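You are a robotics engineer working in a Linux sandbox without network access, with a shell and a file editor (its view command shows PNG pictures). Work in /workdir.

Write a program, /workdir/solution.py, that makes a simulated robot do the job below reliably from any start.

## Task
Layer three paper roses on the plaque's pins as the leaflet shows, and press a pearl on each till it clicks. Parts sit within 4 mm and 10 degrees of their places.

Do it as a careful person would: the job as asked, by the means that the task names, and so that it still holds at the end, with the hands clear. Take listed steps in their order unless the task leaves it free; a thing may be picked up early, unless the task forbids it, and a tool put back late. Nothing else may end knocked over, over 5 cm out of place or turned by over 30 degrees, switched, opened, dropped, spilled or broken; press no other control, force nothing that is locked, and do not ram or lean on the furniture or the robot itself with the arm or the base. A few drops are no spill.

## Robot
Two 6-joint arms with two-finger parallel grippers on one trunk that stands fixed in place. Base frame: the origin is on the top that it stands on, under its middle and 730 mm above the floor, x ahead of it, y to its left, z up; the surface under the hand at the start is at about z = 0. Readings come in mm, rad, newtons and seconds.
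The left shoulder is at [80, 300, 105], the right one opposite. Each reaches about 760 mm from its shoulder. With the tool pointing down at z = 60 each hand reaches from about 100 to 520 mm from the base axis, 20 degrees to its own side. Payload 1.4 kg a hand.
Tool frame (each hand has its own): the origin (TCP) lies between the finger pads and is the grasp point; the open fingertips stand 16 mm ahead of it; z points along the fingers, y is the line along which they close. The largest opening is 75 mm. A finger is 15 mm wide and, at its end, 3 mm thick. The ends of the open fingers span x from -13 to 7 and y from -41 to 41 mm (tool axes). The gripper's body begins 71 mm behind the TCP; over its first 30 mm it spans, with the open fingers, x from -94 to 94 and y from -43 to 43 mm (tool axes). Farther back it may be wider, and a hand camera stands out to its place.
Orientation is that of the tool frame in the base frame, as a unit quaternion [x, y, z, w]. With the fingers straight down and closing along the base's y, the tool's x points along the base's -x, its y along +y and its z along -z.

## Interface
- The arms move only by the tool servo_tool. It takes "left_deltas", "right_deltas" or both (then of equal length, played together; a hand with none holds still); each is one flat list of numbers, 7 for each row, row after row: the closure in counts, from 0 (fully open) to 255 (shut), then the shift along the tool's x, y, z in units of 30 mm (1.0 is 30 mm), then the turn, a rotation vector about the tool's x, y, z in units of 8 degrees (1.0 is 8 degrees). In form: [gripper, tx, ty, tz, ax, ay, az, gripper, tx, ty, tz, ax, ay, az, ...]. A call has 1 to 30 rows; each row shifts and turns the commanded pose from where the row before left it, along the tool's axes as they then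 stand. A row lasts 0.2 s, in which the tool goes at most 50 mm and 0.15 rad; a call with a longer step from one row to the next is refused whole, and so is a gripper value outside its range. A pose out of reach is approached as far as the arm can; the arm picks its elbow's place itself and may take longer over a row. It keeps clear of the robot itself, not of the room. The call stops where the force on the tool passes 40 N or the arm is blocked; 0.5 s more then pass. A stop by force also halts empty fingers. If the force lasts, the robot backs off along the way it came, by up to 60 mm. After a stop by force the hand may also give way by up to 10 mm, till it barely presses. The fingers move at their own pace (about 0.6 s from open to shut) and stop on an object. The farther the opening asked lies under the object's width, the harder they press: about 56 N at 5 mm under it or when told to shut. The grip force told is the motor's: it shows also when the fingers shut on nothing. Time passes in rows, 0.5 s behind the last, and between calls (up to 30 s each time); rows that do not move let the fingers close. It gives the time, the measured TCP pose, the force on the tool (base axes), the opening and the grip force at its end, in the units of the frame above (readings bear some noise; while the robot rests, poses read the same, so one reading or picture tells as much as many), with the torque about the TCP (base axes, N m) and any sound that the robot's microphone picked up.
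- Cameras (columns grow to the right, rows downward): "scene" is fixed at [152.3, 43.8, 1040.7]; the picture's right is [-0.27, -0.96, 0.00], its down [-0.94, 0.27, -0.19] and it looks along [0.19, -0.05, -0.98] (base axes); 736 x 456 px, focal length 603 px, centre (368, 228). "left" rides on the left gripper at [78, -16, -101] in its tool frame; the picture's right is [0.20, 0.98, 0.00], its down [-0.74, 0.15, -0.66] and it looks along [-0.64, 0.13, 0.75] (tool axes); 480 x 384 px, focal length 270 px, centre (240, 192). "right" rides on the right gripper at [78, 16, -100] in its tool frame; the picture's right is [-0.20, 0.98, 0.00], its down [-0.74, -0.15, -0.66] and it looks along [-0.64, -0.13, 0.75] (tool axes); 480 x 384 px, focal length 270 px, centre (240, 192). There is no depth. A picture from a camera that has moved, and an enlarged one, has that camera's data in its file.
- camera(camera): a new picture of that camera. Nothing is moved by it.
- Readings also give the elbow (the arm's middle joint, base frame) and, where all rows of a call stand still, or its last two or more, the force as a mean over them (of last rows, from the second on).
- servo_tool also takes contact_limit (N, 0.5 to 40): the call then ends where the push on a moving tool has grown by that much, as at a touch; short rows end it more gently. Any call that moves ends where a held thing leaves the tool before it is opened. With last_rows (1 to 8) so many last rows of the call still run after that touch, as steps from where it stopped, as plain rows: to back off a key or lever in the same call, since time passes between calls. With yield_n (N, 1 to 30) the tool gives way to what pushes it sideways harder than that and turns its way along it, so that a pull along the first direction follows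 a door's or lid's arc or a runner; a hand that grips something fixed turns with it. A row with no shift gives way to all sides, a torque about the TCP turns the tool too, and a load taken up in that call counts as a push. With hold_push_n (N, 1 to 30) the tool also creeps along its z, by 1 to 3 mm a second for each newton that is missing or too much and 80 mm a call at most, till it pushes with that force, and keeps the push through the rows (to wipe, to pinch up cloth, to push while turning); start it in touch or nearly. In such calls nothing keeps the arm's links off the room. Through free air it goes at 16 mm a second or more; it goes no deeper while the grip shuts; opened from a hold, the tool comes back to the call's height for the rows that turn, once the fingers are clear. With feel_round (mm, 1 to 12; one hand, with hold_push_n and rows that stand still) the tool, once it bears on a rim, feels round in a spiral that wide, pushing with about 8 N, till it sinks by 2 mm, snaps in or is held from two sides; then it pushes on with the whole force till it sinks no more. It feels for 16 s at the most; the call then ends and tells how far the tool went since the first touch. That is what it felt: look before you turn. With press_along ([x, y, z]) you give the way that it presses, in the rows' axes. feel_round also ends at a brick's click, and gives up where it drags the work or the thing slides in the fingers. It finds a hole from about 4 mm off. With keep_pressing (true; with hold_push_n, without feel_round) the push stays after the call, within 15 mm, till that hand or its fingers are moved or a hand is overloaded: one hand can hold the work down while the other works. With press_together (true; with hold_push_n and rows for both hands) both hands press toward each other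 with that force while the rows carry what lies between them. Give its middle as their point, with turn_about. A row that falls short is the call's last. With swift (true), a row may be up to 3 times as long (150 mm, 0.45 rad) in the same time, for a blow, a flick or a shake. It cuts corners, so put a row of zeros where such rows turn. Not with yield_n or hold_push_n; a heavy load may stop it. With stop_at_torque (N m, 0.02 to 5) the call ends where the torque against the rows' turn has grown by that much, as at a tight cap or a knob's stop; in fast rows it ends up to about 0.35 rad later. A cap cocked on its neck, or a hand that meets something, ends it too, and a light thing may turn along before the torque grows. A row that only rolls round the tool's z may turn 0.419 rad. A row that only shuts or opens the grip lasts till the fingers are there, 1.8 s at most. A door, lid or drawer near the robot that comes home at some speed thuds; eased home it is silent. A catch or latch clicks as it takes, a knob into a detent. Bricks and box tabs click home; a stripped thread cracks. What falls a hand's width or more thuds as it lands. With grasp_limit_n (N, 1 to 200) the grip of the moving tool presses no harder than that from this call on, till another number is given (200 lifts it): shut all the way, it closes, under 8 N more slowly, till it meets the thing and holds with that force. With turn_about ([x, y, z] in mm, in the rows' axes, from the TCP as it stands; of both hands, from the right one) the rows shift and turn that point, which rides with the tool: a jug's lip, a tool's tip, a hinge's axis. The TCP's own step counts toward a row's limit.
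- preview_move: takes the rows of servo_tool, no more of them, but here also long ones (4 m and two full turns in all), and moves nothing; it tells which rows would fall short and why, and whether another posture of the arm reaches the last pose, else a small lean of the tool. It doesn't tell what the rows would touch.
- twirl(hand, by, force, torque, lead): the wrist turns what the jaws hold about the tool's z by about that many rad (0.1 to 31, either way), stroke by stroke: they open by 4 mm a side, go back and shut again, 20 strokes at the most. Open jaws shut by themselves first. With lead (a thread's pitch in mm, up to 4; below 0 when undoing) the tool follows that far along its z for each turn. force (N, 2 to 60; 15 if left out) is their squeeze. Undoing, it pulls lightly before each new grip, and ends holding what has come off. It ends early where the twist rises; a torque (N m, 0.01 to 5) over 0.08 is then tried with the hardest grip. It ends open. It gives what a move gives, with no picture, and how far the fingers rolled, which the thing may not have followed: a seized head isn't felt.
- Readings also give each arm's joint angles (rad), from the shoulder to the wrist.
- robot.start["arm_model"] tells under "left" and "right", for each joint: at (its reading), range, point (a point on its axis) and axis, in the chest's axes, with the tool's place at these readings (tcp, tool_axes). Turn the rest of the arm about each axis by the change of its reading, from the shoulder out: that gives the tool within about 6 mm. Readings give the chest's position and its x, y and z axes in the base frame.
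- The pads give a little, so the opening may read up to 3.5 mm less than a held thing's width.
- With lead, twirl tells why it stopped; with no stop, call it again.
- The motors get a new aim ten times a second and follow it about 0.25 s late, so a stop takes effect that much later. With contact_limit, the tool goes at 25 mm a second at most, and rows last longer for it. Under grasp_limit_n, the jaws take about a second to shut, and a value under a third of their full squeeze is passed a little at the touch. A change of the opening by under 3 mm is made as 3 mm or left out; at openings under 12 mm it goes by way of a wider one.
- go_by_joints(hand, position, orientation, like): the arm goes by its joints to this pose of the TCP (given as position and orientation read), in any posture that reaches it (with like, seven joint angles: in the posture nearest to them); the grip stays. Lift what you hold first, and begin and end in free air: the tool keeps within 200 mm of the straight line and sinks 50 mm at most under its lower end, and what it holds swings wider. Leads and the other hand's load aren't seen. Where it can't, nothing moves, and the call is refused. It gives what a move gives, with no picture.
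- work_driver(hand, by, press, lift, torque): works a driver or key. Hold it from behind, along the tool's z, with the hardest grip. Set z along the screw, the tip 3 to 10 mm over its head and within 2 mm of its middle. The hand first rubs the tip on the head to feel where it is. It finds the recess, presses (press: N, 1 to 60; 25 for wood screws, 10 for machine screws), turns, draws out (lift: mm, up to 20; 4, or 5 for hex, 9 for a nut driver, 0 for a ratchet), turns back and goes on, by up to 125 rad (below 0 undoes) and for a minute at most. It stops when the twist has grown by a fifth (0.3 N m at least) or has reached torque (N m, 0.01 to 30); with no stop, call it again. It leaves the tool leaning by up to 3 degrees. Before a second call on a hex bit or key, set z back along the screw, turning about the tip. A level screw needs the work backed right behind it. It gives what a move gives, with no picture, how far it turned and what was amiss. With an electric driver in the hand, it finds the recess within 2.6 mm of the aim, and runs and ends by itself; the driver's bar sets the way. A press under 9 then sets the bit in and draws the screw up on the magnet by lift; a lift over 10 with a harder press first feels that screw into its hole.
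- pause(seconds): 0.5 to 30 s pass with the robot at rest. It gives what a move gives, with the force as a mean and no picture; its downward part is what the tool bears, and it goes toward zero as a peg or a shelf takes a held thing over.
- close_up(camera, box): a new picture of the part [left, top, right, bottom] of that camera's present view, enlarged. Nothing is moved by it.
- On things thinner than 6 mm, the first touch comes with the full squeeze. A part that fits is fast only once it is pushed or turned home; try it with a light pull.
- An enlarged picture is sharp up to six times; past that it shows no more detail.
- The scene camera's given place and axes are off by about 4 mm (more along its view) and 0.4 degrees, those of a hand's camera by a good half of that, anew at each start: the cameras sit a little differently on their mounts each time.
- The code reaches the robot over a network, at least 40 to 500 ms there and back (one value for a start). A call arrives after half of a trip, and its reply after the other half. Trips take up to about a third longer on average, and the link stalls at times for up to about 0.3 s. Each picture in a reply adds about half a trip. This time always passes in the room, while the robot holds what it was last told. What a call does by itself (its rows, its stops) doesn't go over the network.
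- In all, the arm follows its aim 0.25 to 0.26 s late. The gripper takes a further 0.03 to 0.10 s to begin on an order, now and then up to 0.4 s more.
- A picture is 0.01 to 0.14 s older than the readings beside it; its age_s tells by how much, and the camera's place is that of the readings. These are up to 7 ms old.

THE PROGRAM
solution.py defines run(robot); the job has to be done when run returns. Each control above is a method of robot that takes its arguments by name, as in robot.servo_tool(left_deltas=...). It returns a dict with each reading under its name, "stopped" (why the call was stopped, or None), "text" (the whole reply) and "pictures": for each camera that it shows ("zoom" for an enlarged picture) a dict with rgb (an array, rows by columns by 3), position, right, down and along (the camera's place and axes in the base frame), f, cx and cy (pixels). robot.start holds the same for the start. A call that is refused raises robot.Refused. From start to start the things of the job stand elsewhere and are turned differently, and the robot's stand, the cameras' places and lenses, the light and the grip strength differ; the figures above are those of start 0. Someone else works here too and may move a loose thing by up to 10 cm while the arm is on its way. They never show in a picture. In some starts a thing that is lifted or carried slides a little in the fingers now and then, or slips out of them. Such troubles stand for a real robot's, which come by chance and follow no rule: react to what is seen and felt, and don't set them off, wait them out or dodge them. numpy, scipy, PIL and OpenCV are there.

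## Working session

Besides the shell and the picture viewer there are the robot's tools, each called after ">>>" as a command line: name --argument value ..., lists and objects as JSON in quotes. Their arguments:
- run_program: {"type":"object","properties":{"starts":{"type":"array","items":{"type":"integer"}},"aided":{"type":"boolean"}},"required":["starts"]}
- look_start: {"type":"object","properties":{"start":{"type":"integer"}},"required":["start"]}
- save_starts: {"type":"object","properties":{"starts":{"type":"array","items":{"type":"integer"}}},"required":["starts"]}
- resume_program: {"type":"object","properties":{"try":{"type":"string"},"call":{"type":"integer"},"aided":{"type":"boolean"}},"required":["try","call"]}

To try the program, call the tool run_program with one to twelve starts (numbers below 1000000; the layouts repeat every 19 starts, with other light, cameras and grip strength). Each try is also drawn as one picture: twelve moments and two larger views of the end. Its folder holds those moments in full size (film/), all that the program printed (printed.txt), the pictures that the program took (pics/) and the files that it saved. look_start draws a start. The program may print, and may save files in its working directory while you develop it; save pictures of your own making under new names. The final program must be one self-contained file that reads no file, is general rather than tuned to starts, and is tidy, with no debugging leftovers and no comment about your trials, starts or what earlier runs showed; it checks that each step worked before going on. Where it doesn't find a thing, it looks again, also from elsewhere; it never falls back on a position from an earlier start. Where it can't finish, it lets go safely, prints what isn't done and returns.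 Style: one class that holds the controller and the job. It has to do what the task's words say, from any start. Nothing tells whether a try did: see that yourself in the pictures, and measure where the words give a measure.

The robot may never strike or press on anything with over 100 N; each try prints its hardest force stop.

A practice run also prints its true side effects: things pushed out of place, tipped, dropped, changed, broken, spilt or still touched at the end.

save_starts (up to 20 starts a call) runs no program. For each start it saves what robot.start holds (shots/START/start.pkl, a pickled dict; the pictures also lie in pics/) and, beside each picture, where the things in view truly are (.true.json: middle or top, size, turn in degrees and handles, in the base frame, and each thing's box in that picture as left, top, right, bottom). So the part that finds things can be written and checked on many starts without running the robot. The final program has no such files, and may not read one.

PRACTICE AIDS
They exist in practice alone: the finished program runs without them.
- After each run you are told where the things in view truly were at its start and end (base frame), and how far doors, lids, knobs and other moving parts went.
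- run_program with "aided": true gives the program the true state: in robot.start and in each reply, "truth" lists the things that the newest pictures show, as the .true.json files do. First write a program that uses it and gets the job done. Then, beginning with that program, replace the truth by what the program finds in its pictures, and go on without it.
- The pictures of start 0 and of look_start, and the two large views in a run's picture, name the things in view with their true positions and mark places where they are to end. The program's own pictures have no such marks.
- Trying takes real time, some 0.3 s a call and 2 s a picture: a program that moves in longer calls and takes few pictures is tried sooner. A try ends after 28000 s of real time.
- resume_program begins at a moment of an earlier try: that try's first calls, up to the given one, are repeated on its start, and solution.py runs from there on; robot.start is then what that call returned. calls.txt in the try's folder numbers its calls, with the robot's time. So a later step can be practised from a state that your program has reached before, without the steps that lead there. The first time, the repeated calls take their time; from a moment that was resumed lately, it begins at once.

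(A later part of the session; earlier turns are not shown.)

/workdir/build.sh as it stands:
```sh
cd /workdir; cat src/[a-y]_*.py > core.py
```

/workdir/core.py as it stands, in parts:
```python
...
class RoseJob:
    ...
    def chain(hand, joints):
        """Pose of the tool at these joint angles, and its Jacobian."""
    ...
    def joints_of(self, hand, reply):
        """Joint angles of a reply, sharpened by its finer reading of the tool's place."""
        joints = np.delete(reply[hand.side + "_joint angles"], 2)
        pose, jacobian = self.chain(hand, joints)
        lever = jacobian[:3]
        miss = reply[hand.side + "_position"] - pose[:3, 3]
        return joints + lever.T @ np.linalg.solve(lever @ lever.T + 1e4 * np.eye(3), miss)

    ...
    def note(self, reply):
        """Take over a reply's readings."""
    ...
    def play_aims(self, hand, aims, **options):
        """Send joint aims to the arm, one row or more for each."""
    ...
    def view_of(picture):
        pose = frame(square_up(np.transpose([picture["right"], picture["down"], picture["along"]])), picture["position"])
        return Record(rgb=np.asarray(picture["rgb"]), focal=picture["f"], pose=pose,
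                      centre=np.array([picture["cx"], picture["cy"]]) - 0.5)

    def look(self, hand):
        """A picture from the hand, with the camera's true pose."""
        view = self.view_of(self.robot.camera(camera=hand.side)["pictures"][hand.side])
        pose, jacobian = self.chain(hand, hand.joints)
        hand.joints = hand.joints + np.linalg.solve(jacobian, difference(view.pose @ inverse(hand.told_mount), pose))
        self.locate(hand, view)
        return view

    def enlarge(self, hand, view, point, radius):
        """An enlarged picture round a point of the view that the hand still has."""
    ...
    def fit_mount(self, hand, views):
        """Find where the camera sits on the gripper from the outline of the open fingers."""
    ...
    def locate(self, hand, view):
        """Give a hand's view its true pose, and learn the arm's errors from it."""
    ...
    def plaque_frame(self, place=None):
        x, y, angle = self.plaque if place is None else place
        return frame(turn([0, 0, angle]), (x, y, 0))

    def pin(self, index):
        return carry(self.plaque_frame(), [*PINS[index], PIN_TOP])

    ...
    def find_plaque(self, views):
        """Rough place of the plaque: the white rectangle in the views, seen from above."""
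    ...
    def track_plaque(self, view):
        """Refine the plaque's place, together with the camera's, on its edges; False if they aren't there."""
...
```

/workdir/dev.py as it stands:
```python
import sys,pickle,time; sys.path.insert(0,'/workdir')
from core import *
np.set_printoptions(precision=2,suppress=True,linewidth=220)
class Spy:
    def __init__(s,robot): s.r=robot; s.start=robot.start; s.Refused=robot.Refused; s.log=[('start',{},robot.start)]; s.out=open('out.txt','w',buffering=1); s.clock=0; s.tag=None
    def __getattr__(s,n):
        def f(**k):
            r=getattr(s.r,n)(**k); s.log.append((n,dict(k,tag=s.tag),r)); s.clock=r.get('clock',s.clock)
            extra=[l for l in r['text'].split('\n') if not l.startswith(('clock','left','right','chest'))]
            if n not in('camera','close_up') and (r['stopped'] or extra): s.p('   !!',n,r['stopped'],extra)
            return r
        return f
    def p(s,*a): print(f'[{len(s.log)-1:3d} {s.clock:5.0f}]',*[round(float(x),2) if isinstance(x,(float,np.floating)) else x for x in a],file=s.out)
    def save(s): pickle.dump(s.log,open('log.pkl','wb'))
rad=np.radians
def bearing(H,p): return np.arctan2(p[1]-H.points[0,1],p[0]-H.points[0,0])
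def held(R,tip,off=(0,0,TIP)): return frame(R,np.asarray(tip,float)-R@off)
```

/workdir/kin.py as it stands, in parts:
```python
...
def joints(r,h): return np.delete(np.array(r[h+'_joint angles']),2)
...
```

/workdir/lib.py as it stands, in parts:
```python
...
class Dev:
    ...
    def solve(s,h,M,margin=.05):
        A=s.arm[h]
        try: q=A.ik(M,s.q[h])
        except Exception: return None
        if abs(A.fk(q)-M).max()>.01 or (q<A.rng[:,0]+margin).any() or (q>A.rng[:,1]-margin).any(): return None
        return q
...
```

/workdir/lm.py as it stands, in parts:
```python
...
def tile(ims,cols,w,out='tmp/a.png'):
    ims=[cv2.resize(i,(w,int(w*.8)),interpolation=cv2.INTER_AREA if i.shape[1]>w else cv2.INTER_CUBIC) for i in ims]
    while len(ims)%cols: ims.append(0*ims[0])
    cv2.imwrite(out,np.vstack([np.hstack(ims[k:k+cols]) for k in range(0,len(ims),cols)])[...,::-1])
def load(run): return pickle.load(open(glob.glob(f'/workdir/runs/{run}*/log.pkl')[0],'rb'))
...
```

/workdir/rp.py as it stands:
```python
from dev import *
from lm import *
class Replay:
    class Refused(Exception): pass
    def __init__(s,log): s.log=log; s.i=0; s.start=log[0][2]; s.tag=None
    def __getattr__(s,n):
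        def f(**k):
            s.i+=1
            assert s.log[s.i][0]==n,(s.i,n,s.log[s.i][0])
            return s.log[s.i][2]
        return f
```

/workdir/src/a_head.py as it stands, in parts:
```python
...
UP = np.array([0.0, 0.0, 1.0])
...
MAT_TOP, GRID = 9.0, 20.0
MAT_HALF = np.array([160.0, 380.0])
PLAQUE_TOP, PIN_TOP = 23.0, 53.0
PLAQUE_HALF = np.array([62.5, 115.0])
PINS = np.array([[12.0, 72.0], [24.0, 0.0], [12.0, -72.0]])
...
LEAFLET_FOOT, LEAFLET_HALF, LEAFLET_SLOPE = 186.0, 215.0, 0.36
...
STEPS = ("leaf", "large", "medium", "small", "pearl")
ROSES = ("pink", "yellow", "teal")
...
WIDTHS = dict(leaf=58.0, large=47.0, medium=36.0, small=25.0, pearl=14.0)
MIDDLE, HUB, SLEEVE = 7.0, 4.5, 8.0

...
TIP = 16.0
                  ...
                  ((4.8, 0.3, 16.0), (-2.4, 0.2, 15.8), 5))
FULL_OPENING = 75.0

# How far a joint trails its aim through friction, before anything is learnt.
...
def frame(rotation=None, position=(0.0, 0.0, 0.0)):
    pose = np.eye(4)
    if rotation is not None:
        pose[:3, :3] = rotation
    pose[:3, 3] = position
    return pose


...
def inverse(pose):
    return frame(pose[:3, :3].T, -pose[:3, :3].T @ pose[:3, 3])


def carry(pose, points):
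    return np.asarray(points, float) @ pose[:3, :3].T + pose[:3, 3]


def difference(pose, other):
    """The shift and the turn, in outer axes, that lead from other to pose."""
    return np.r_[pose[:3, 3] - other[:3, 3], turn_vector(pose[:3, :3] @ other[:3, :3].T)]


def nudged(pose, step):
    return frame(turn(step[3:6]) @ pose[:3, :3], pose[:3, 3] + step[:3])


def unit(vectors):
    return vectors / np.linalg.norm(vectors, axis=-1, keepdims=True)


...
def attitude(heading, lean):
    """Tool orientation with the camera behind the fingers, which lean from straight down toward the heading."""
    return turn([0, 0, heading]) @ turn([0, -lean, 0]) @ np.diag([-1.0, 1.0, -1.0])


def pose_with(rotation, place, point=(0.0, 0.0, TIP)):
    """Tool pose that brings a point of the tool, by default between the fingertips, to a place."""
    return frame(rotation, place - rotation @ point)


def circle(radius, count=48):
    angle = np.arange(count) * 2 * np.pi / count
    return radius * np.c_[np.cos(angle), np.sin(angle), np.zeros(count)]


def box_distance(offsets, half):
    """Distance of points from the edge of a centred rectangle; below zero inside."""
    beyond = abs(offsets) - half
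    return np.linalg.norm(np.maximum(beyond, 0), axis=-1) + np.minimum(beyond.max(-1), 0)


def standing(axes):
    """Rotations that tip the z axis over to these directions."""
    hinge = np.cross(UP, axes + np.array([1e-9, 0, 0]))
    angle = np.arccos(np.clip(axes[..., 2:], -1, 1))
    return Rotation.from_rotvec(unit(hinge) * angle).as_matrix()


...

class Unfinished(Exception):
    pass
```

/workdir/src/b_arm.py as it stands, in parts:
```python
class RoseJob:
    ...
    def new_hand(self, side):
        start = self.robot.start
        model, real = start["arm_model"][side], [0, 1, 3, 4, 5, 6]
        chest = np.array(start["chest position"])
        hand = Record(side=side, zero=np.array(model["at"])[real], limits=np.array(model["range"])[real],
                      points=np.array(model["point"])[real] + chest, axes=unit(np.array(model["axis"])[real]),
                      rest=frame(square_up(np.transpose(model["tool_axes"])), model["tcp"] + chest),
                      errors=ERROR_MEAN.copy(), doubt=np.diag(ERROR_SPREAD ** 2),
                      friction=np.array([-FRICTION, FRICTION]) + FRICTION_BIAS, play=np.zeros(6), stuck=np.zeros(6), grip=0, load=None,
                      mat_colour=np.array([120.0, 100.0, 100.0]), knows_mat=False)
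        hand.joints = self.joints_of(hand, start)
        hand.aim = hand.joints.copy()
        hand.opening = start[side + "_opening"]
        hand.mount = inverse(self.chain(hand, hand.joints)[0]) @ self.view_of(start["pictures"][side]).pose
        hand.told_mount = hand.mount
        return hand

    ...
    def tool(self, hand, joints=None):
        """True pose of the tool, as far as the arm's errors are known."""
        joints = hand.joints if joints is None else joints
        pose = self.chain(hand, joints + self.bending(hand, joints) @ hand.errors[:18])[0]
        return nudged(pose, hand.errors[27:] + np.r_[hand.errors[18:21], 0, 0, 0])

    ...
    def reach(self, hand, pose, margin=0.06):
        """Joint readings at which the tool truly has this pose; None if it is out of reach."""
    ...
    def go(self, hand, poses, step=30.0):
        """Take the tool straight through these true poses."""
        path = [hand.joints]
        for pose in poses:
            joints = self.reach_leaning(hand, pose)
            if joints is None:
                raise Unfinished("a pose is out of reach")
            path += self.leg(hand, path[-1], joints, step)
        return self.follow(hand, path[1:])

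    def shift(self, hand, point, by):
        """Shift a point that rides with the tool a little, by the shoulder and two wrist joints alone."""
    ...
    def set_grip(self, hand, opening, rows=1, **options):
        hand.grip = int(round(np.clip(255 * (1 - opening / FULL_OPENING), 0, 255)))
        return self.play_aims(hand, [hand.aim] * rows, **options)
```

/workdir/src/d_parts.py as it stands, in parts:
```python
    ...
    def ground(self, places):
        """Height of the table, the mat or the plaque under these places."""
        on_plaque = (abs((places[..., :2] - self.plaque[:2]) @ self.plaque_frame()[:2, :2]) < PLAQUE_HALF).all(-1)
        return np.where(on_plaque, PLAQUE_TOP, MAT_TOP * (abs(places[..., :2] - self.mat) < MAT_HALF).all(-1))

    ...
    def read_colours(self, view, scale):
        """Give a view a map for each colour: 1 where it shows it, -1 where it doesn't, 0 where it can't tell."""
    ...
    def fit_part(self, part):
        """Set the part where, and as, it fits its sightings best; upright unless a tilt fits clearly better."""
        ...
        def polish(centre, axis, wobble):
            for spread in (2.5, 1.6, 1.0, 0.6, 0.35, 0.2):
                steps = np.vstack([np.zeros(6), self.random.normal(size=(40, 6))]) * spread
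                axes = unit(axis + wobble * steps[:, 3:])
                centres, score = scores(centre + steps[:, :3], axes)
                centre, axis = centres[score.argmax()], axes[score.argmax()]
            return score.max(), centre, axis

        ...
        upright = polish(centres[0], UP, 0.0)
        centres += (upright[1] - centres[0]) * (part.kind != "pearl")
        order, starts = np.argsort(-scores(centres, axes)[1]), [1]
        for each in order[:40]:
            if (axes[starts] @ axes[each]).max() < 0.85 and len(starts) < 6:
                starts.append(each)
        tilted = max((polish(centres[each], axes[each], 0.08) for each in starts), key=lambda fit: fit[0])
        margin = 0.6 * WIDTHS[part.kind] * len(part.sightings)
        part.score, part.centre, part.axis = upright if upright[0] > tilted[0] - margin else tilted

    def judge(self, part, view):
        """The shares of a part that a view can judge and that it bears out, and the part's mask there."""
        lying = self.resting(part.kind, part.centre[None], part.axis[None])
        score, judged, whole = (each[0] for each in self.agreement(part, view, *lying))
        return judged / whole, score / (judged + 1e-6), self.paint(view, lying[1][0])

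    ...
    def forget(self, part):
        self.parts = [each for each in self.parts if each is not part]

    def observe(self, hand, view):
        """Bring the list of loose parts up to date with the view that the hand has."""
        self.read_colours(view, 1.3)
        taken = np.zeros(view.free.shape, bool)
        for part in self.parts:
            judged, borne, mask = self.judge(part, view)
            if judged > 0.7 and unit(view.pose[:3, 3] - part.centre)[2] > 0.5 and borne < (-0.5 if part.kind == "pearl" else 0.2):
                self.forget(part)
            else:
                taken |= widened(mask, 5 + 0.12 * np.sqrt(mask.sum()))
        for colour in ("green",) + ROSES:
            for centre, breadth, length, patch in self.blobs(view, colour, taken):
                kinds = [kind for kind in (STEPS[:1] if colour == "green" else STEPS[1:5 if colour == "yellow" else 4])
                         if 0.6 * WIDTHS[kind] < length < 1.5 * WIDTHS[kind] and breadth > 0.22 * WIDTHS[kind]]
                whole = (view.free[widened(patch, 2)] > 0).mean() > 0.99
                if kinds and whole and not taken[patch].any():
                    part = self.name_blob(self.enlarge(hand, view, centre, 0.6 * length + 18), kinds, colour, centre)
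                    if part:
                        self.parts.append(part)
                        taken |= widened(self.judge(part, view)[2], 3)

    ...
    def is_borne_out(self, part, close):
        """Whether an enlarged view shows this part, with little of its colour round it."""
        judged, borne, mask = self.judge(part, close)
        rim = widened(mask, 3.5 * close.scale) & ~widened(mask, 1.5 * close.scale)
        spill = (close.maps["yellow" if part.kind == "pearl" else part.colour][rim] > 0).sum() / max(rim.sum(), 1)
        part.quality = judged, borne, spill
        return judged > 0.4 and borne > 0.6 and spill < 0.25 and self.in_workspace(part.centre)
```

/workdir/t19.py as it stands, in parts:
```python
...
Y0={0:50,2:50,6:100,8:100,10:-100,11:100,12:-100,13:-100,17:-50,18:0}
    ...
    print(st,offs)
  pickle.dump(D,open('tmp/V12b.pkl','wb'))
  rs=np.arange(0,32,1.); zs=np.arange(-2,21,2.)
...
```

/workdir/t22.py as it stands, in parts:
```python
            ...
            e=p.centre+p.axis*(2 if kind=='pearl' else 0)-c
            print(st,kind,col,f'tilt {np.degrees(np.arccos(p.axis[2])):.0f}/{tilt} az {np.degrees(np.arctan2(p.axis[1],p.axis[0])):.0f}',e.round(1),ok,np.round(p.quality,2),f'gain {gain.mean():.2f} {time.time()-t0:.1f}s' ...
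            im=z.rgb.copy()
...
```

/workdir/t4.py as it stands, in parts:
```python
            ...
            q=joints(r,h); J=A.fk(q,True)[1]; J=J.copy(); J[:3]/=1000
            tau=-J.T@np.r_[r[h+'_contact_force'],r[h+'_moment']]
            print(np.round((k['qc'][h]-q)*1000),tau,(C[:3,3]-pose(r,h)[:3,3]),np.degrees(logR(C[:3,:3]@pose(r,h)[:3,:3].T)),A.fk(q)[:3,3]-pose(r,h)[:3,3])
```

```bash
cd /workdir && cat > src/e_plan.py <<'E'

    # ---------------------------------------------------------------- planning

    @staticmethod
    def foot(hand):
        return hand.points[0, :2] + hand.errors[18:20]

    def bearing(self, hand, places):
        outward = places[..., :2] - self.foot(hand)
        return np.arctan2(outward[..., 1], outward[..., 0])

    def distance(self, hand, places):
        return np.linalg.norm(places[..., :2] - self.foot(hand), axis=-1)

    def nearest_hand(self, place):
        return min(self.hands.values(), key=lambda hand: self.distance(hand, place))

    @staticmethod
    def gripper_points(opening):
        """Points round the fingers, the gripper's body and the camera, in the tool frame."""
        finger = [(x, opening / 2 + y, z) for z, back, thick in ((16, -4, 3), (4, -16, 5), (-8, -27, 7), (-30, -47, 15))
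                  for x in (7, (7 + back) / 2, back) for y in (0, thick)]
        body = [(x, y, -66) for x in np.linspace(-97, 97, 7) for y in (0, 23, 46)]
        rear = [(x, y, -104) for x in (-97, 108) for y in (0, 23, 46)]
        half = np.array(finger + body + rear)
        return np.vstack([half, half * [1, -1, 1]])

    def gaps(self, points, but):
        """How far points are from everything but one part; what may be stood on counts a little lower."""
        flat, height = points[..., :2], points[..., 2]
        on_plaque = (flat - self.plaque[:2]) @ self.plaque_frame()[:2, :2]
        blocks = [(box_distance(flat - self.mat, MAT_HALF), MAT_TOP - 4), (box_distance(on_plaque, PLAQUE_HALF), PLAQUE_TOP - 4)]
        for index, count in enumerate(self.heights):
            apart = np.linalg.norm(on_plaque - PINS[index], axis=-1)
            blocks += [(apart - 7, PIN_TOP + 10 * (count == len(STEPS)))] + [(apart - 29, PLAQUE_TOP + 9 + 5.5 * count)] * (count > 0)
        for part in self.parts:
            if part is not but:
                radius = WIDTHS[part.kind] / 2 + 3 * (part.kind == "pearl")
                blocks.append((np.linalg.norm(flat - part.centre[:2], axis=-1) - radius,
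                               part.centre[2] + 8 + 0.7 * radius * np.hypot(*part.axis[:2])))
        leaflet = np.maximum(self.mat[0] + LEAFLET_FOOT + LEAFLET_SLOPE * height - flat[..., 0],
                             abs(flat[..., 1] - self.mat[1]) - LEAFLET_HALF)
        return np.min([height + 4, leaflet] + [np.maximum(outside, height - top) for outside, top in blocks], 0)

    def crowding(self, poses, part):
        """A cost for each tool pose that grows as the open gripper comes near other things."""
        points = self.gripper_points(WIDTHS[part.kind] + SPARE_OPENING) @ poses[:, :3, :3].transpose(0, 2, 1) + poses[:, None, :3, 3]
        return np.maximum(5.5 - self.gaps(points, part).min(1), 0) ** 2

    def grasp(self, part, heading, lean, depth=1.0):
        """Tool pose that holds a part at its widest, with the fingertips as deep as its support allows."""
        rotation, widest = attitude(heading, lean), part.centre + 4 * part.axis
        reserve = 7.0 if part.kind != "pearl" else 3.5 if part.axis[2] > 0.8 else 5.5
        pose = pose_with(rotation, widest, (0.5 + 5 * np.sin(lean), 0, TIP - reserve * depth))
        support = (part.centre + self.skins[part.kind][0] @ standing(part.axis).T)[:, 2].min()
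        lowest = carry(pose, [(7, 0, TIP), (-4, 0, TIP)])[:, 2].min()
        return pose @ frame(None, (0, 0, -max(support + 1.5 - lowest, 0) / np.cos(lean)))

    def over_pin(self, hand, index, lean, base, gap):
        """Tool pose that holds a part's base, a point of the tool, this far over a pin's tip."""
        return pose_with(attitude(self.bearing(hand, self.pin(index)), lean), self.pin(index) + gap * UP, base)

    def plan(self, part, index):
        """The best grasp of a part, to take it to a pin or else to set it down upright and within better reach."""
        ways = [(heading, lean, depth) for heading in np.radians(np.arange(0, 360, 10)) for lean in LEANS for depth in (1.0, 0.55)]
        poses = np.array([self.grasp(part, *way) for way in ways])
        ready = part.axis[2] == 1 and self.is_on_level(part)
        options = []
        for (heading, lean, depth), pose, cost in zip(ways, poses, self.crowding(poses, part)):
            tilt = np.arctan2(part.axis[:2] @ (np.cos(heading), np.sin(heading)), part.axis[2])
            skew = np.arcsin(abs(pose[:3, 1] @ part.axis))
            cost += 3 * (depth < 1) + 2 * abs(lean)
            for hand in self.hands.values():
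                twist = abs((heading - self.bearing(hand, part.centre) + np.pi) % (2 * np.pi) - np.pi)
                effort = cost + 0.7 * twist ** 2 + self.distance(hand, part.centre) / 400
                if ready and 0 <= lean <= np.radians(HOLE_IN_VIEW[part.kind]):
                    options.append((effort + 6 * lean, hand, pose, lean, None))
                for end in LEANS[np.argsort(abs(LEANS - lean - tilt))[:3]]:
                    left = np.hypot(lean + tilt - end, skew)
                    if part.kind != "pearl" or left < np.radians(29):
                        options.append((effort + 8 + 2 * abs(end) + (left / 0.17) ** 2 + (skew / 0.14) ** 2, hand, pose, lean, end))
                if part.kind == "pearl" and part.axis[2] < 0.8:
                    options.append((effort + 26 + (min(skew, np.pi / 2 - skew) / 0.25) ** 2, hand, pose, lean, lean))
        unreachable = set()
        for cost, hand, pose, lean, end in sorted(options, key=lambda option: option[0]):
            picking, putting = (hand.side, pose.tobytes()), (hand.side, end, lean if end is None else 0)
            if picking in unreachable or putting in unreachable:
                continue
            if self.reach(hand, pose) is None:
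                unreachable.add(picking)
                continue
            plan = Record(part=part, hand=hand, pose=pose, lean=lean, end=end, index=index)
            goal = self.over_pin(hand, index, lean, (0, 0, TIP + 6), 4) if end is None else self.plan_put(plan, end)
            if goal is not None and self.reach(hand, goal, 0.07) is not None:
                return plan
            unreachable.add(putting)
        raise RuntimeError(f"no hand can take the {NAMES[part.kind]} where it lies")

    def is_on_level(self, part):
        heights = self.ground(part.centre + circle(4, 8))
        return np.ptp(heights) == 0 and abs(part.centre[2] - MIDDLE - heights[0]) < 0.3

    def plan_put(self, plan, lean):
        """Tool pose that sets the grasped part down at a free spot of the mat, handy for its pin."""
        hand, part = plan.hand, plan.part
        held = inverse(plan.pose) @ frame(standing(part.axis), part.centre)
        level = attitude(0, lean) @ held[:3, :3]
        height = MAT_TOP - (self.skins[part.kind][0] @ level[2]).min()
        spots = np.mgrid[-125:126:25, -340:341:25].reshape(2, -1).T + self.mat
        spots = np.c_[spots, np.full(len(spots), height)]
        room = np.minimum(self.gaps(spots * [1, 1, 0] + (MAT_TOP + 1) * UP, part, False) - WIDTHS[part.kind] / 2, 45)
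        usable = (room > 10) & (self.distance(hand, spots) > 170) & (self.distance(hand, spots) < 480)
        spots, room = spots[usable], room[usable]
        server = self.nearest_hand(self.pin(plan.index))
        cost = ((45 - room) / 12) ** 2 + np.maximum(self.distance(server, spots) - 370, 0) / 15 + abs(self.distance(hand, spots) - 290) / 100
        twists = np.radians([0, 40, -40, 80, -80])
        poses = np.array([pose_with(attitude(self.bearing(hand, spot) + twist, lean), spot, held[:3, 3])
                          for twist in twists for spot in spots]).reshape(-1, 4, 4)
        if not len(poses):
            return None
        lowest = (poses[:, 2] @ np.array([(7, 0, TIP, 1), (-4, 0, TIP, 1)]).T).min(1)
        poses[:, 2, 3] += np.maximum(MAT_TOP + 1.5 - lowest, 0)
        cost = np.tile(cost, len(twists)) + np.repeat(twists ** 2, len(spots)) + self.crowding(poses, part)
        if part.kind == "pearl" and level[2, 2] < 0.8:
            dome_outward = ((poses[:, :2, :3] @ held[:3, 2]) * unit(poses[:, :2, 3] - self.foot(server))).sum(1)
            cost += 8 * np.maximum(dome_outward + 0.2, 0)
        for each in np.argsort(cost):
            if cost[each] < 40 and self.reach(hand, poses[each], 0.07) is not None:
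                return poses[each]
        return None
E
python - <<'E'
s=open('/workdir/src/e_plan.py').read()
s=s.replace('''    def gaps(self, points, but):
        """How far points are from everything but one part; what may be stood on counts a little lower."""''','''    def gaps(self, points, but):
        """How far points are from the things on the mat and round it, but for one part."""''')
s=s.replace("blocks = [(box_distance(flat - self.mat, MAT_HALF), MAT_TOP - 4), (box_distance(on_plaque, PLAQUE_HALF), PLAQUE_TOP - 4)]","blocks = [(box_distance(on_plaque, PLAQUE_HALF), PLAQUE_TOP - 4)]")
s=s.replace("np.min([height + 4, leaflet] +","np.min([leaflet] +")
s=s.replace("        return np.maximum(5.5 - self.gaps(points, part).min(1), 0) ** 2","""        over_mat = np.maximum(box_distance(points[..., :2] - self.mat, MAT_HALF), points[..., 2] + 4 - MAT_TOP)
        gaps = np.min([self.gaps(points, part), over_mat, points[..., 2] + 4], 0)
        return np.maximum(5.5 - gaps.min(1), 0) ** 2""")
s=s.replace("self.gaps(spots * [1, 1, 0] + (MAT_TOP + 1) * UP, part, False)","self.gaps(spots * [1, 1, 0] + MAT_TOP * UP, part)")
open('/workdir/src/e_plan.py','w').write(s)
s=open('/workdir/src/a_head.py').read()
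s=s.replace("FULL_OPENING = 75.0\n","""FULL_OPENING, SPARE_OPENING = 75.0, 14.0
LEANS = np.radians([-36, -32, -28, -22, -15, -8, 0, 4, 8, 12, 16, 20, 24, 28, 32, 36])
CLEAR_HEIGHT = 80.0
""")
s=s.replace("MIDDLE, HUB, SLEEVE","""# Up to this lean of the tool, in degrees, its camera still sees the hole of a held part.
HOLE_IN_VIEW = dict(leaf=24, large=20, medium=12, small=4, pearl=8)
NAMES = dict(leaf="leaf layer", large="large petal layer", medium="medium petal layer", small="small petal layer", pearl="pearl")
MIDDLE, HUB, SLEEVE""")
s=s[:s.index("class Unfinished")]
open('/workdir/src/a_head.py','w').write(s)
s=open('/workdir/src/b_arm.py').read()
s=s.replace("raise Unfinished(","raise RuntimeError(").replace("knows_mat=False)","knows_mat=False, parked=False)")
open('/workdir/src/b_arm.py','w').write(s)
E
cat > src/f_round.py <<'E'

    # ---------------------------------------------------------------- looking round

    def round_foot(self, hand, radius, outward, height, lean):
        """Tool pose at a distance from the arm's foot, so many degrees to its own side."""
        heading = np.radians(outward) * (1 if hand.side == "left" else -1)
        place = self.foot(hand) + radius * np.array([np.cos(heading), np.sin(heading)])
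        return pose_with(attitude(heading, np.radians(lean)), np.r_[place, height])

    @staticmethod
    def raised(pose, height):
        """A tool pose, lifted so that the fingertips are at least at this height."""
        return nudged(pose, np.r_[0, 0, max(height - carry(pose, (0, 0, TIP))[2], 0), 0, 0, 0])

    def park(self, hand):
        if not hand.parked:
            self.go(hand, [self.raised(self.tool(hand), 120), self.round_foot(hand, 170, 20, 170, 15)])
            hand.parked = True

    def travel(self, hand, pose):
        """Take the tool up, over and down to a pose, with the other hand out of the way."""
        for other in self.hands.values():
            if other is not hand:
                self.park(other)
        hand.parked = False
        here = self.tool(hand)
        way = difference(pose, here)
        if np.hypot(*way[:2]) < 10 and np.linalg.norm(way[3:]) < 0.2:
            return self.go(hand, [pose])
        over = [self.raised(each, CLEAR_HEIGHT) for each in (here, pose) if carry(each, (0, 0, TIP))[2] < CLEAR_HEIGHT - 5]
        return self.go(hand, over + [pose])

    def calibrate(self, hand):
        """Learn an arm's errors over the mat, and tie the arm to the mat's middle. Gives the views."""
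        views = [self.view_of(self.robot.start["pictures"][hand.side])]
        self.fit_mount(hand, views)
        self.locate(hand, views[0])
        for place in FIRST_LOOKS:
            self.go(hand, [self.round_foot(hand, *place)])
            views.append(self.look(hand))
        self.park(hand)
        lines = np.round(np.vstack([view.on_grid for view in views]) / GRID).astype(int)
        if len(lines) < 200:
            raise RuntimeError("the mat is not in view")
        ahead = np.convolve(np.bincount(lines[:, 0].clip(0)), np.ones(int(2 * MAT_HALF[0] / GRID))).argmax()
        rows, counts = np.unique(lines[:, 1], return_counts=True)
        side = 1 if hand.side == "left" else -1
        last_lines = np.array([ahead, side * (side * rows[counts >= 8]).max()]) * GRID
        middle = last_lines - (MAT_HALF - GRID / 2) * (1, side)
        self.mat = middle if self.mat is None else self.mat
        hand.errors[18:20] += self.mat - middle
        hand.knows_mat = True
        for view in views:
            view.pose[:2, 3] += self.mat - middle
        return views

    def look_at(self, place, height=130.0):
        """Look at a place of the table from above, with the nearer hand."""
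        hand = self.nearest_hand(place)
        radius = np.clip(self.distance(hand, place) - 30, 140, 330)
        outward = np.degrees(self.bearing(hand, place)) * (1 if hand.side == "left" else -1)
        self.travel(hand, self.round_foot(hand, radius, np.clip(outward, -75, 75), height, -8 * (radius < 220)))
        if hand.opening < FULL_OPENING - 5:
            self.set_grip(hand, FULL_OPENING)
        return hand, self.look(hand)

    def search(self, is_found, near):
        """Look the table over, from near a place outward and then again from elsewhere, till something is found."""
        for offset, height in (((0, 0), 130), ((50, 80), 160), ((-50, -40), 120)):
            places = list(np.mgrid[-190:111:150, -400:401:160].reshape(2, -1).T + self.mat + offset)
            last = np.asarray(near[:2])
            places.append(last)
            while places and not is_found():
                hand = self.nearest_hand(last)
                cost = [np.linalg.norm(each - last) + np.linalg.norm(each - near[:2]) + 150 * (self.nearest_hand(each) is not hand)
                        for each in places]
                last = places.pop(int(np.argmin(cost)))
                self.observe(*self.look_at(last, height))
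        return is_found()
E
python - <<'E'
s=open('/workdir/src/a_head.py').read()
s=s.replace("CLEAR_HEIGHT = 80.0\n","""CLEAR_HEIGHT = 80.0
# Where each hand looks first: distance from its arm's foot, degrees to its own side, height, lean.
FIRST_LOOKS = ((360, -20, 115, 0), (370, -45, 115, 0), (210, -65, 115, -8), (140, -35, 110, -10), (140, 25, 125, -5), (250, 15, 135, 0))
""")
open('/workdir/src/a_head.py','w').write(s)
E
cat > src/g_hold.py <<'E'

    # ---------------------------------------------------------------- taking and setting down

    def settle(self, hand, point, goal, sideways, upward, tries=4):
        """Bring a point of the tool to a goal, going by the arm's readings."""
        for _ in range(tries):
            place = carry(self.tool(hand), point)
            miss = goal - place
            if np.hypot(*miss[:2]) < sideways and abs(miss[2]) < upward:
                break
            self.shift(hand, place, miss * [1, 1, abs(miss[2]) > upward / 2])

    def inspect(self, hand, part):
        """Look closely at a part; False if it is gone or doesn't lie as was thought."""
        view = self.look(hand)
        self.observe(hand, view, part)
        centre, axis = part.centre, part.axis
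        close = self.enlarge(hand, view, centre, WIDTHS[part.kind] / 2 + 16)
        self.read_colours(close, close.scale)
        for earlier in (part.sightings[-2:], []):
            part.sightings = earlier + [close]
            self.fit_part(part)
            if all(self.judge(part, each)[1] > 0.7 for each in part.sightings):
                break
        if not self.is_borne_out(part, close):
            self.forget(part)
            self.observe(hand, view)
            return False
        sure = part.axis[2] == 1 or part.kind == "pearl" or len(part.sightings) > 1
        return sure and np.linalg.norm(part.centre - centre) < 6 and part.axis @ axis > 0.975

    def pick(self, plan):
        """Close the fingers on a part; False if that didn't work."""
        hand, part = plan.hand, plan.part
        width, before = WIDTHS[part.kind], part.centre
        self.travel(hand, nudged(plan.pose, np.r_[0, 0, 32, 0, 0, 0]))
        self.set_grip(hand, width + SPARE_OPENING)
        if not self.inspect(hand, part):
            return False
        plan.pose = nudged(plan.pose, np.r_[part.centre - before, 0, 0, 0])
        self.go(hand, [nudged(plan.pose, np.r_[0, 0, 1.5, 0, 0, 0])], 10)
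        self.settle(hand, (0, 0, TIP), carry(plan.pose, (0, 0, TIP)), 1.3, 1.2)
        self.set_grip(hand, 0, 8, grasp_limit_n=SQUEEZE[part.kind])
        plan.pose, plan.width = self.tool(hand), hand.opening
        if -4 < hand.opening - width < (5 if part.kind == "pearl" else 2):
            return True
        self.let_go(hand, width + SPARE_OPENING)
        return False

    def let_go(self, hand, opening):
        """Open the fingers and lift them clear."""
        self.set_grip(hand, opening)
        self.go(hand, [nudged(self.tool(hand), np.r_[0, 0, 32, 0, 0, 0])], 15)

    def put_down(self, plan):
        """Set the held part down on a free spot, and see how it lies there."""
        hand, part = plan.hand, plan.part
        held = inverse(plan.pose) @ frame(standing(part.axis), part.centre)
        pose = self.plan_put(plan, plan.end)
        self.forget(part)
        self.travel(hand, nudged(pose, np.r_[0, 0, 20, 0, 0, 0]))
        self.look(hand)
        self.go(hand, [nudged(pose, np.r_[0, 0, 1.5, 0, 0, 0])], 10)
        self.settle(hand, (0, 0, TIP), carry(pose, (0, 0, TIP)), 4.0, 1.0)
        self.lost_at = (self.tool(hand) @ held)[:3, 3]
        self.let_go(hand, WIDTHS[part.kind] + SPARE_OPENING)
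        self.set_grip(hand, FULL_OPENING)
        self.observe(hand, self.look(hand))
E
python - <<'E'
s=open('/workdir/src/a_head.py').read()
s=s.replace("# Up to this lean","SQUEEZE = dict(leaf=4, large=4, medium=4, small=4, pearl=20)\n# Up to this lean")
open('/workdir/src/a_head.py','w').write(s)
s=open('/workdir/src/d_parts.py').read()
s=s.replace("def observe(self, hand, view):","def observe(self, hand, view, but=None):")
s=s.replace("""            if judged > 0.7 and unit(view.pose[:3, 3] - part.centre)[2] > 0.5 and borne < (-0.5 if part.kind == "pearl" else 0.2):
""","""            in_plain_view = judged > 0.7 and unit(view.pose[:3, 3] - part.centre)[2] > 0.5
            if part is not but and in_plain_view and borne < (-0.5 if part.kind == "pearl" else 0.2):
""")
s=s.replace("""        part.score, part.centre, part.axis = upright if upright[0] > tilted[0] - margin else tilted
""","""        part.score, part.centre, part.axis = upright if upright[0] > tilted[0] - margin else tilted
        if part.kind == "pearl" and abs(part.axis[2] - 0.1) < 0.3:
            _, part.centre, part.axis = polish(part.centre, unit(part.axis * [1, 1, 0]), np.array([0.08, 0.08, 0]))
""")
open('/workdir/src/d_parts.py','w').write(s)
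E
sh build.sh
cat >> dev.py <<'E'
def desc(p): return f"{p.kind} {p.colour} {p.centre.round(1)} tilt {np.degrees(np.arccos(p.axis[2])):.0f} az {np.degrees(np.arctan2(p.axis[1],p.axis[0])):.0f} n{len(p.sightings)} q{np.round(getattr(p,'quality',0),2)}"
def pdesc(J,pl):
    R=pl.pose[:3,:3]; return f"{pl.hand.side} head {np.degrees(np.arctan2(-R[0,1],R[1,1])):.0f} (bear {np.degrees(J.bearing(pl.hand,pl.part.centre)):.0f} r {J.distance(pl.hand,pl.part.centre):.0f}) lean {np.degrees(pl.lean):.0f} end {None if pl.end is None else round(np.degrees(pl.end))} crowd {J.crowding(pl.pose[None],pl.part)[0]:.1f}"
E
cat > t24.py <<'E'
from rp import *
from t19 import Y0
D=pickle.load(open('tmp/V12b.pkl','rb'))
rs=np.random.default_rng(1)
for st in [int(a) for a in sys.argv[1:]]:
    V,T,H,sc=D[st]; J=RoseJob(None); J.hands=H; J.mat=np.array([280 if st==6 else 380,Y0[st]],float); J.plaque=np.r_[J.mat-[50,0],0]
    for h in H.values(): h.errors[18:20]=0
    for t in T:
        if 'layer' in t['name'] or 'pearl' in t['name']:
            kind=[k for k in STEPS if k in t['name']][0]; col='white' if kind=='pearl' else [k for k in ('green',)+ROSES if k in t['name']][0]
            c=np.array(t['centre']); d=abs(c[:2]-J.mat)-MAT_HALF; az=rs.uniform(0,7) if kind=='pearl' else (np.pi*(c[0]<J.mat[0]) if d[0]>d[1] else np.pi/2*np.sign(c[1]-J.mat[1])); a=rad(t['tilt'])
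            J.parts.append(Record(kind=kind,colour=col,centre=c,axis=np.array([np.sin(a)*np.cos(az),np.sin(a)*np.sin(az),np.cos(a)]),sightings=[]))
    for kind in STEPS:
        ps=sorted([p for p in J.parts if p.kind==kind],key=lambda p:ROSES.index(p.colour) if p.colour in ROSES else -p.centre[1])
        for i,p in enumerate(ps):
            t0=time.time(); pl=J.plan(p,i); put='' if pl.end is None else carry(J.plan_put(pl,pl.end),(0,0,TIP)).round()
            if pl.end is not None or abs(pl.lean)>.2: print(st,i,desc(p)[:-8],'|',pdesc(J,pl),put,f'{time.time()-t0:.1f}s')
            J.forget(p); J.heights[i]+=1
E
python t24.py 10 11
```

```text
10 1 large yellow [185. 193.   7.] tilt 0 az 1 | left head -40 (bear -41 r 165) lean 16 end None crowd 0.0  0.3s
10 2 large teal [530.  80.  16.] tilt 0 az | left head -10 (bear -25 r 519) lean 20 end 20 crowd 0.0 [258.  82.  14.] 0.7s
10 2 medium teal [531. 144.  16.] tilt 0 az | left head -30 (bear -18 r 496) lean 12 end 12 crowd 0.0 [257.  83.  13.] 0.6s
10 0 pearl white [488. 129.  16.] tilt 89 az  | left head -110 (bear -22 r 461) lean 36 end -36 crowd 0.0 [256.  60.  16.] 0.3s
10 1 pearl white [ 530. -179.   16.] tilt 89 az  | right head 20 (bear 14 r 485) lean 24 end 24 crowd 0.0 [ 334. -408.   13.] 0.3s
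10 2 pearl white [ 559. -283.    9.] tilt 123 az -1 | right head -0 (bear 2 r 499) lean 32 end 32 crowd 1.7 [ 331. -417.   14.] 0.2s
11 1 leaf green [498. -40.  16.] tilt 0 az | right head 30 (bear 31 r 509) lean 12 end None crowd 0.0  0.4s
11 0 large pink [ 473. -209.   16.] tilt 0 az | right head 10 (bear 12 r 423) lean 0 end 0 crowd 0.0 [255. -90.  13.] 1.2s
11 1 medium yellow [210. 204.  11.] tilt 36 az 1 | left head -0 (bear -33 r 178) lean 12 end -22 crowd 0.0 [329. 409.  13.] 0.3s
11 1 small yellow [548. 243.  10.] tilt 64 az | left head -0 (bear -7 r 491) lean 28 end 36 crowd 0.0 [339. 414.  17.] 0.3s
11 0 pearl white [507. 236.  16.] tilt 89 az 1 | left head -50 (bear -8 r 451) lean 36 end -36 crowd 0.0 [254. 360.  16.] 0.5s
11 1 pearl white [498. 180.  16.] tilt 89 az 1 | left head -0 (bear -15 r 454) lean 28 end -36 crowd 1.1 [253. 360.  17.] 0.5s
11 2 pearl white [447.  70.  16.] tilt 89 az  | left head -70 (bear -31 r 450) lean 0 end 0 crowd 0.0 [327. 412.  10.] 0.2s
```

```bash
cd /workdir && python - <<'E'
s=open('/workdir/src/e_plan.py').read()
s=s.replace(" + abs(self.distance(hand, spots) - 290) / 100\n"," + abs(self.distance(hand, spots) - 290) / 100\n        cost += np.linalg.norm(spots - self.pin(plan.index), axis=1) / 150\n")
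open('/workdir/src/e_plan.py','w').write(s)
E
sh build.sh; cat > solution.py <<'E'
import sys; sys.path.insert(0,'/workdir')
from dev import *
def run(robot):
    S=Spy(robot); J=RoseJob(S); p=S.p
    try: body(S,J,p)
    except Exception:
        import traceback; p(traceback.format_exc())
    finally: S.save()
def body(S,J,p):
    V=J.calibrate(J.hands['left'])+J.calibrate(J.hands['right'])
    J.plaque=J.find_plaque(V); H,v=J.look_at(J.plaque[:2]); p('mat',J.mat,'plaque',J.track_plaque(v),J.plaque,v.plaque_fit)
    J.search(lambda:len(J.parts)>=15,J.mat+[0,400])
    for q in J.parts: p(desc(q))
    pickle.dump((J.mat,J.plaque,[(q.kind,q.colour,q.centre,q.axis,q.sightings[0].rgb) for q in J.parts]),open('map.pkl','wb'))
    for index in (0,2):
        for attempt in range(8):
            if sum(q.kind=='pearl' for q in J.parts)<3-J.heights.count(5): p('search',J.search(lambda:sum(q.kind=='pearl' for q in J.parts)>=3-J.heights.count(5),J.lost_at))
            q=max([q for q in J.parts if q.kind=='pearl'],key=lambda q:(q.axis[2]>.9,q.centre[1]*(1-index)))
            pl=J.plan(q,index); p('PLAN',desc(q),'|',pdesc(J,pl)); ok=J.pick(pl); p('pick',ok,desc(q),pl.hand.opening)
            if not ok: continue
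            H=pl.hand; v=J.look(H); z=J.enlarge(H,v,q.centre,15); p('tip z',carry(J.tool(H),(0,0,TIP))[2])
            if pl.end is not None:
                J.put_down(pl); p('put',J.lost_at,[desc(q) for q in J.parts if np.linalg.norm(q.centre-J.lost_at)<40]); continue
            J.read_colours(z,z.scale); q.sightings=[z]; J.fit_part(q); base=carry(inverse(J.tool(H)),q.centre-7*q.axis); p('held',desc(q),'base in tool',base)
            base[1]=0; J.forget(q)
            J.travel(H,J.over_pin(H,index,pl.lean,base,6))
            for k in range(6):
                v=J.look(H); ok=J.track_plaque(v); e=J.pin(index)+3*UP-carry(J.tool(H),base); p(' fine',e,ok,v.plaque_fit)
                if np.hypot(*e[:2])<.4 and abs(e[2])<1.5: break
                J.settle(H,base,J.pin(index)+3*UP,.3,1.5,3)
            J.enlarge(H,v,carry(J.tool(H),base)+5*UP,15)
            F=lambda:S.log[-1][2][H.side+'_contact_force']
            for k in range(5):
                X=carry(J.tool(H),base); J.shift(H,X,np.r_[J.pin(index)[:2]-X[:2],-2.5]); p('  down',carry(J.tool(H),base)-J.pin(index),F())
                if k in(2,4): v=J.look(H); J.track_plaque(v); J.enlarge(H,v,carry(J.tool(H),base)+5*UP,15); p('  seen',carry(J.tool(H),base)-J.pin(index))
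            if index==0:
                J.set_grip(H,0,4,grasp_limit_n=50)
            else:
                J.let_go(H,24); v=J.look(H); J.enlarge(H,v,J.pin(index),15); J.set_grip(H,0,6,grasp_limit_n=50); base=np.array([1.5,0,TIP+18])
                J.go(H,[J.over_pin(H,index,0,base,3)],10); J.look(H); J.settle(H,base,J.pin(index)+3*UP,.6,1.5); J.go(H,[J.over_pin(H,index,0,base,-4)],5)
            a0=H.aim.copy(); Jm=J.chain(H,H.joints)[1]; d=np.linalg.solve(Jm,[0,0,-1,0,0,0])
            for k in range(1,12):
                r=J.play_aims(H,[a0+d*3*k]*3); p('  press',3*k,carry(J.tool(H),base)-J.pin(index),F(),(H.aim-H.joints)*1000)
                if 'click' in r['text'] or r['stopped'] or abs(F()[2])>32: break
            v=J.look(H); J.enlarge(H,v,carry(J.tool(H),base)+5*UP,15); p('  seen',carry(J.tool(H),base)-J.pin(index))
            J.play_aims(H,[a0]*3); J.let_go(H,26); J.heights[index]=5; v=J.look(H); J.enlarge(H,v,J.pin(index),15)
            break
    # resync test
    J.travel(H,pose_with(attitude(0,0),np.r_[J.plaque[:2]+[-30,0],35])); J.look(H); a0=H.aim.copy(); d=np.linalg.solve(J.chain(H,H.joints)[1],[0,0,-1,0,0,0])
    def wig(tag):
        a=H.aim.copy(); out=[]; u=np.linalg.solve(J.chain(H,H.joints)[1],[0,0,1,0,0,0])
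        for s in (1,-1): J.play_aims(H,[a+40*u+s*.06]*6); out.append(H.aim-H.joints)
        J.play_aims(H,[a]*3); p(tag,'mid',np.mean(out,0)*1000)
    wig('before')
    r=J.play_aims(H,[a0+d*8*k for k in range(1,5)],contact_limit=6); p('stop',r['stopped'],r[H.side+'_position'],J.chain(H,H.aim)[0][:3,3]); H.aim=H.joints.copy(); wig('after stop')
    goal=H.joints+30*np.linalg.solve(J.chain(H,H.joints)[1],[0,0,1,0,0,0]); P=J.chain(H,goal)[0]
    r=J.note(S.go_by_joints(hand=H.side,position=P[:3,3].tolist(),orientation=Rotation.from_matrix(P[:3,:3]).as_quat().tolist(),like=np.insert(goal,2,0).tolist())); p('gbj',(goal-H.joints)*1000,H.opening); H.aim=goal; wig('after gbj')
    J.park(H)
E
```

```text
(no output)
```

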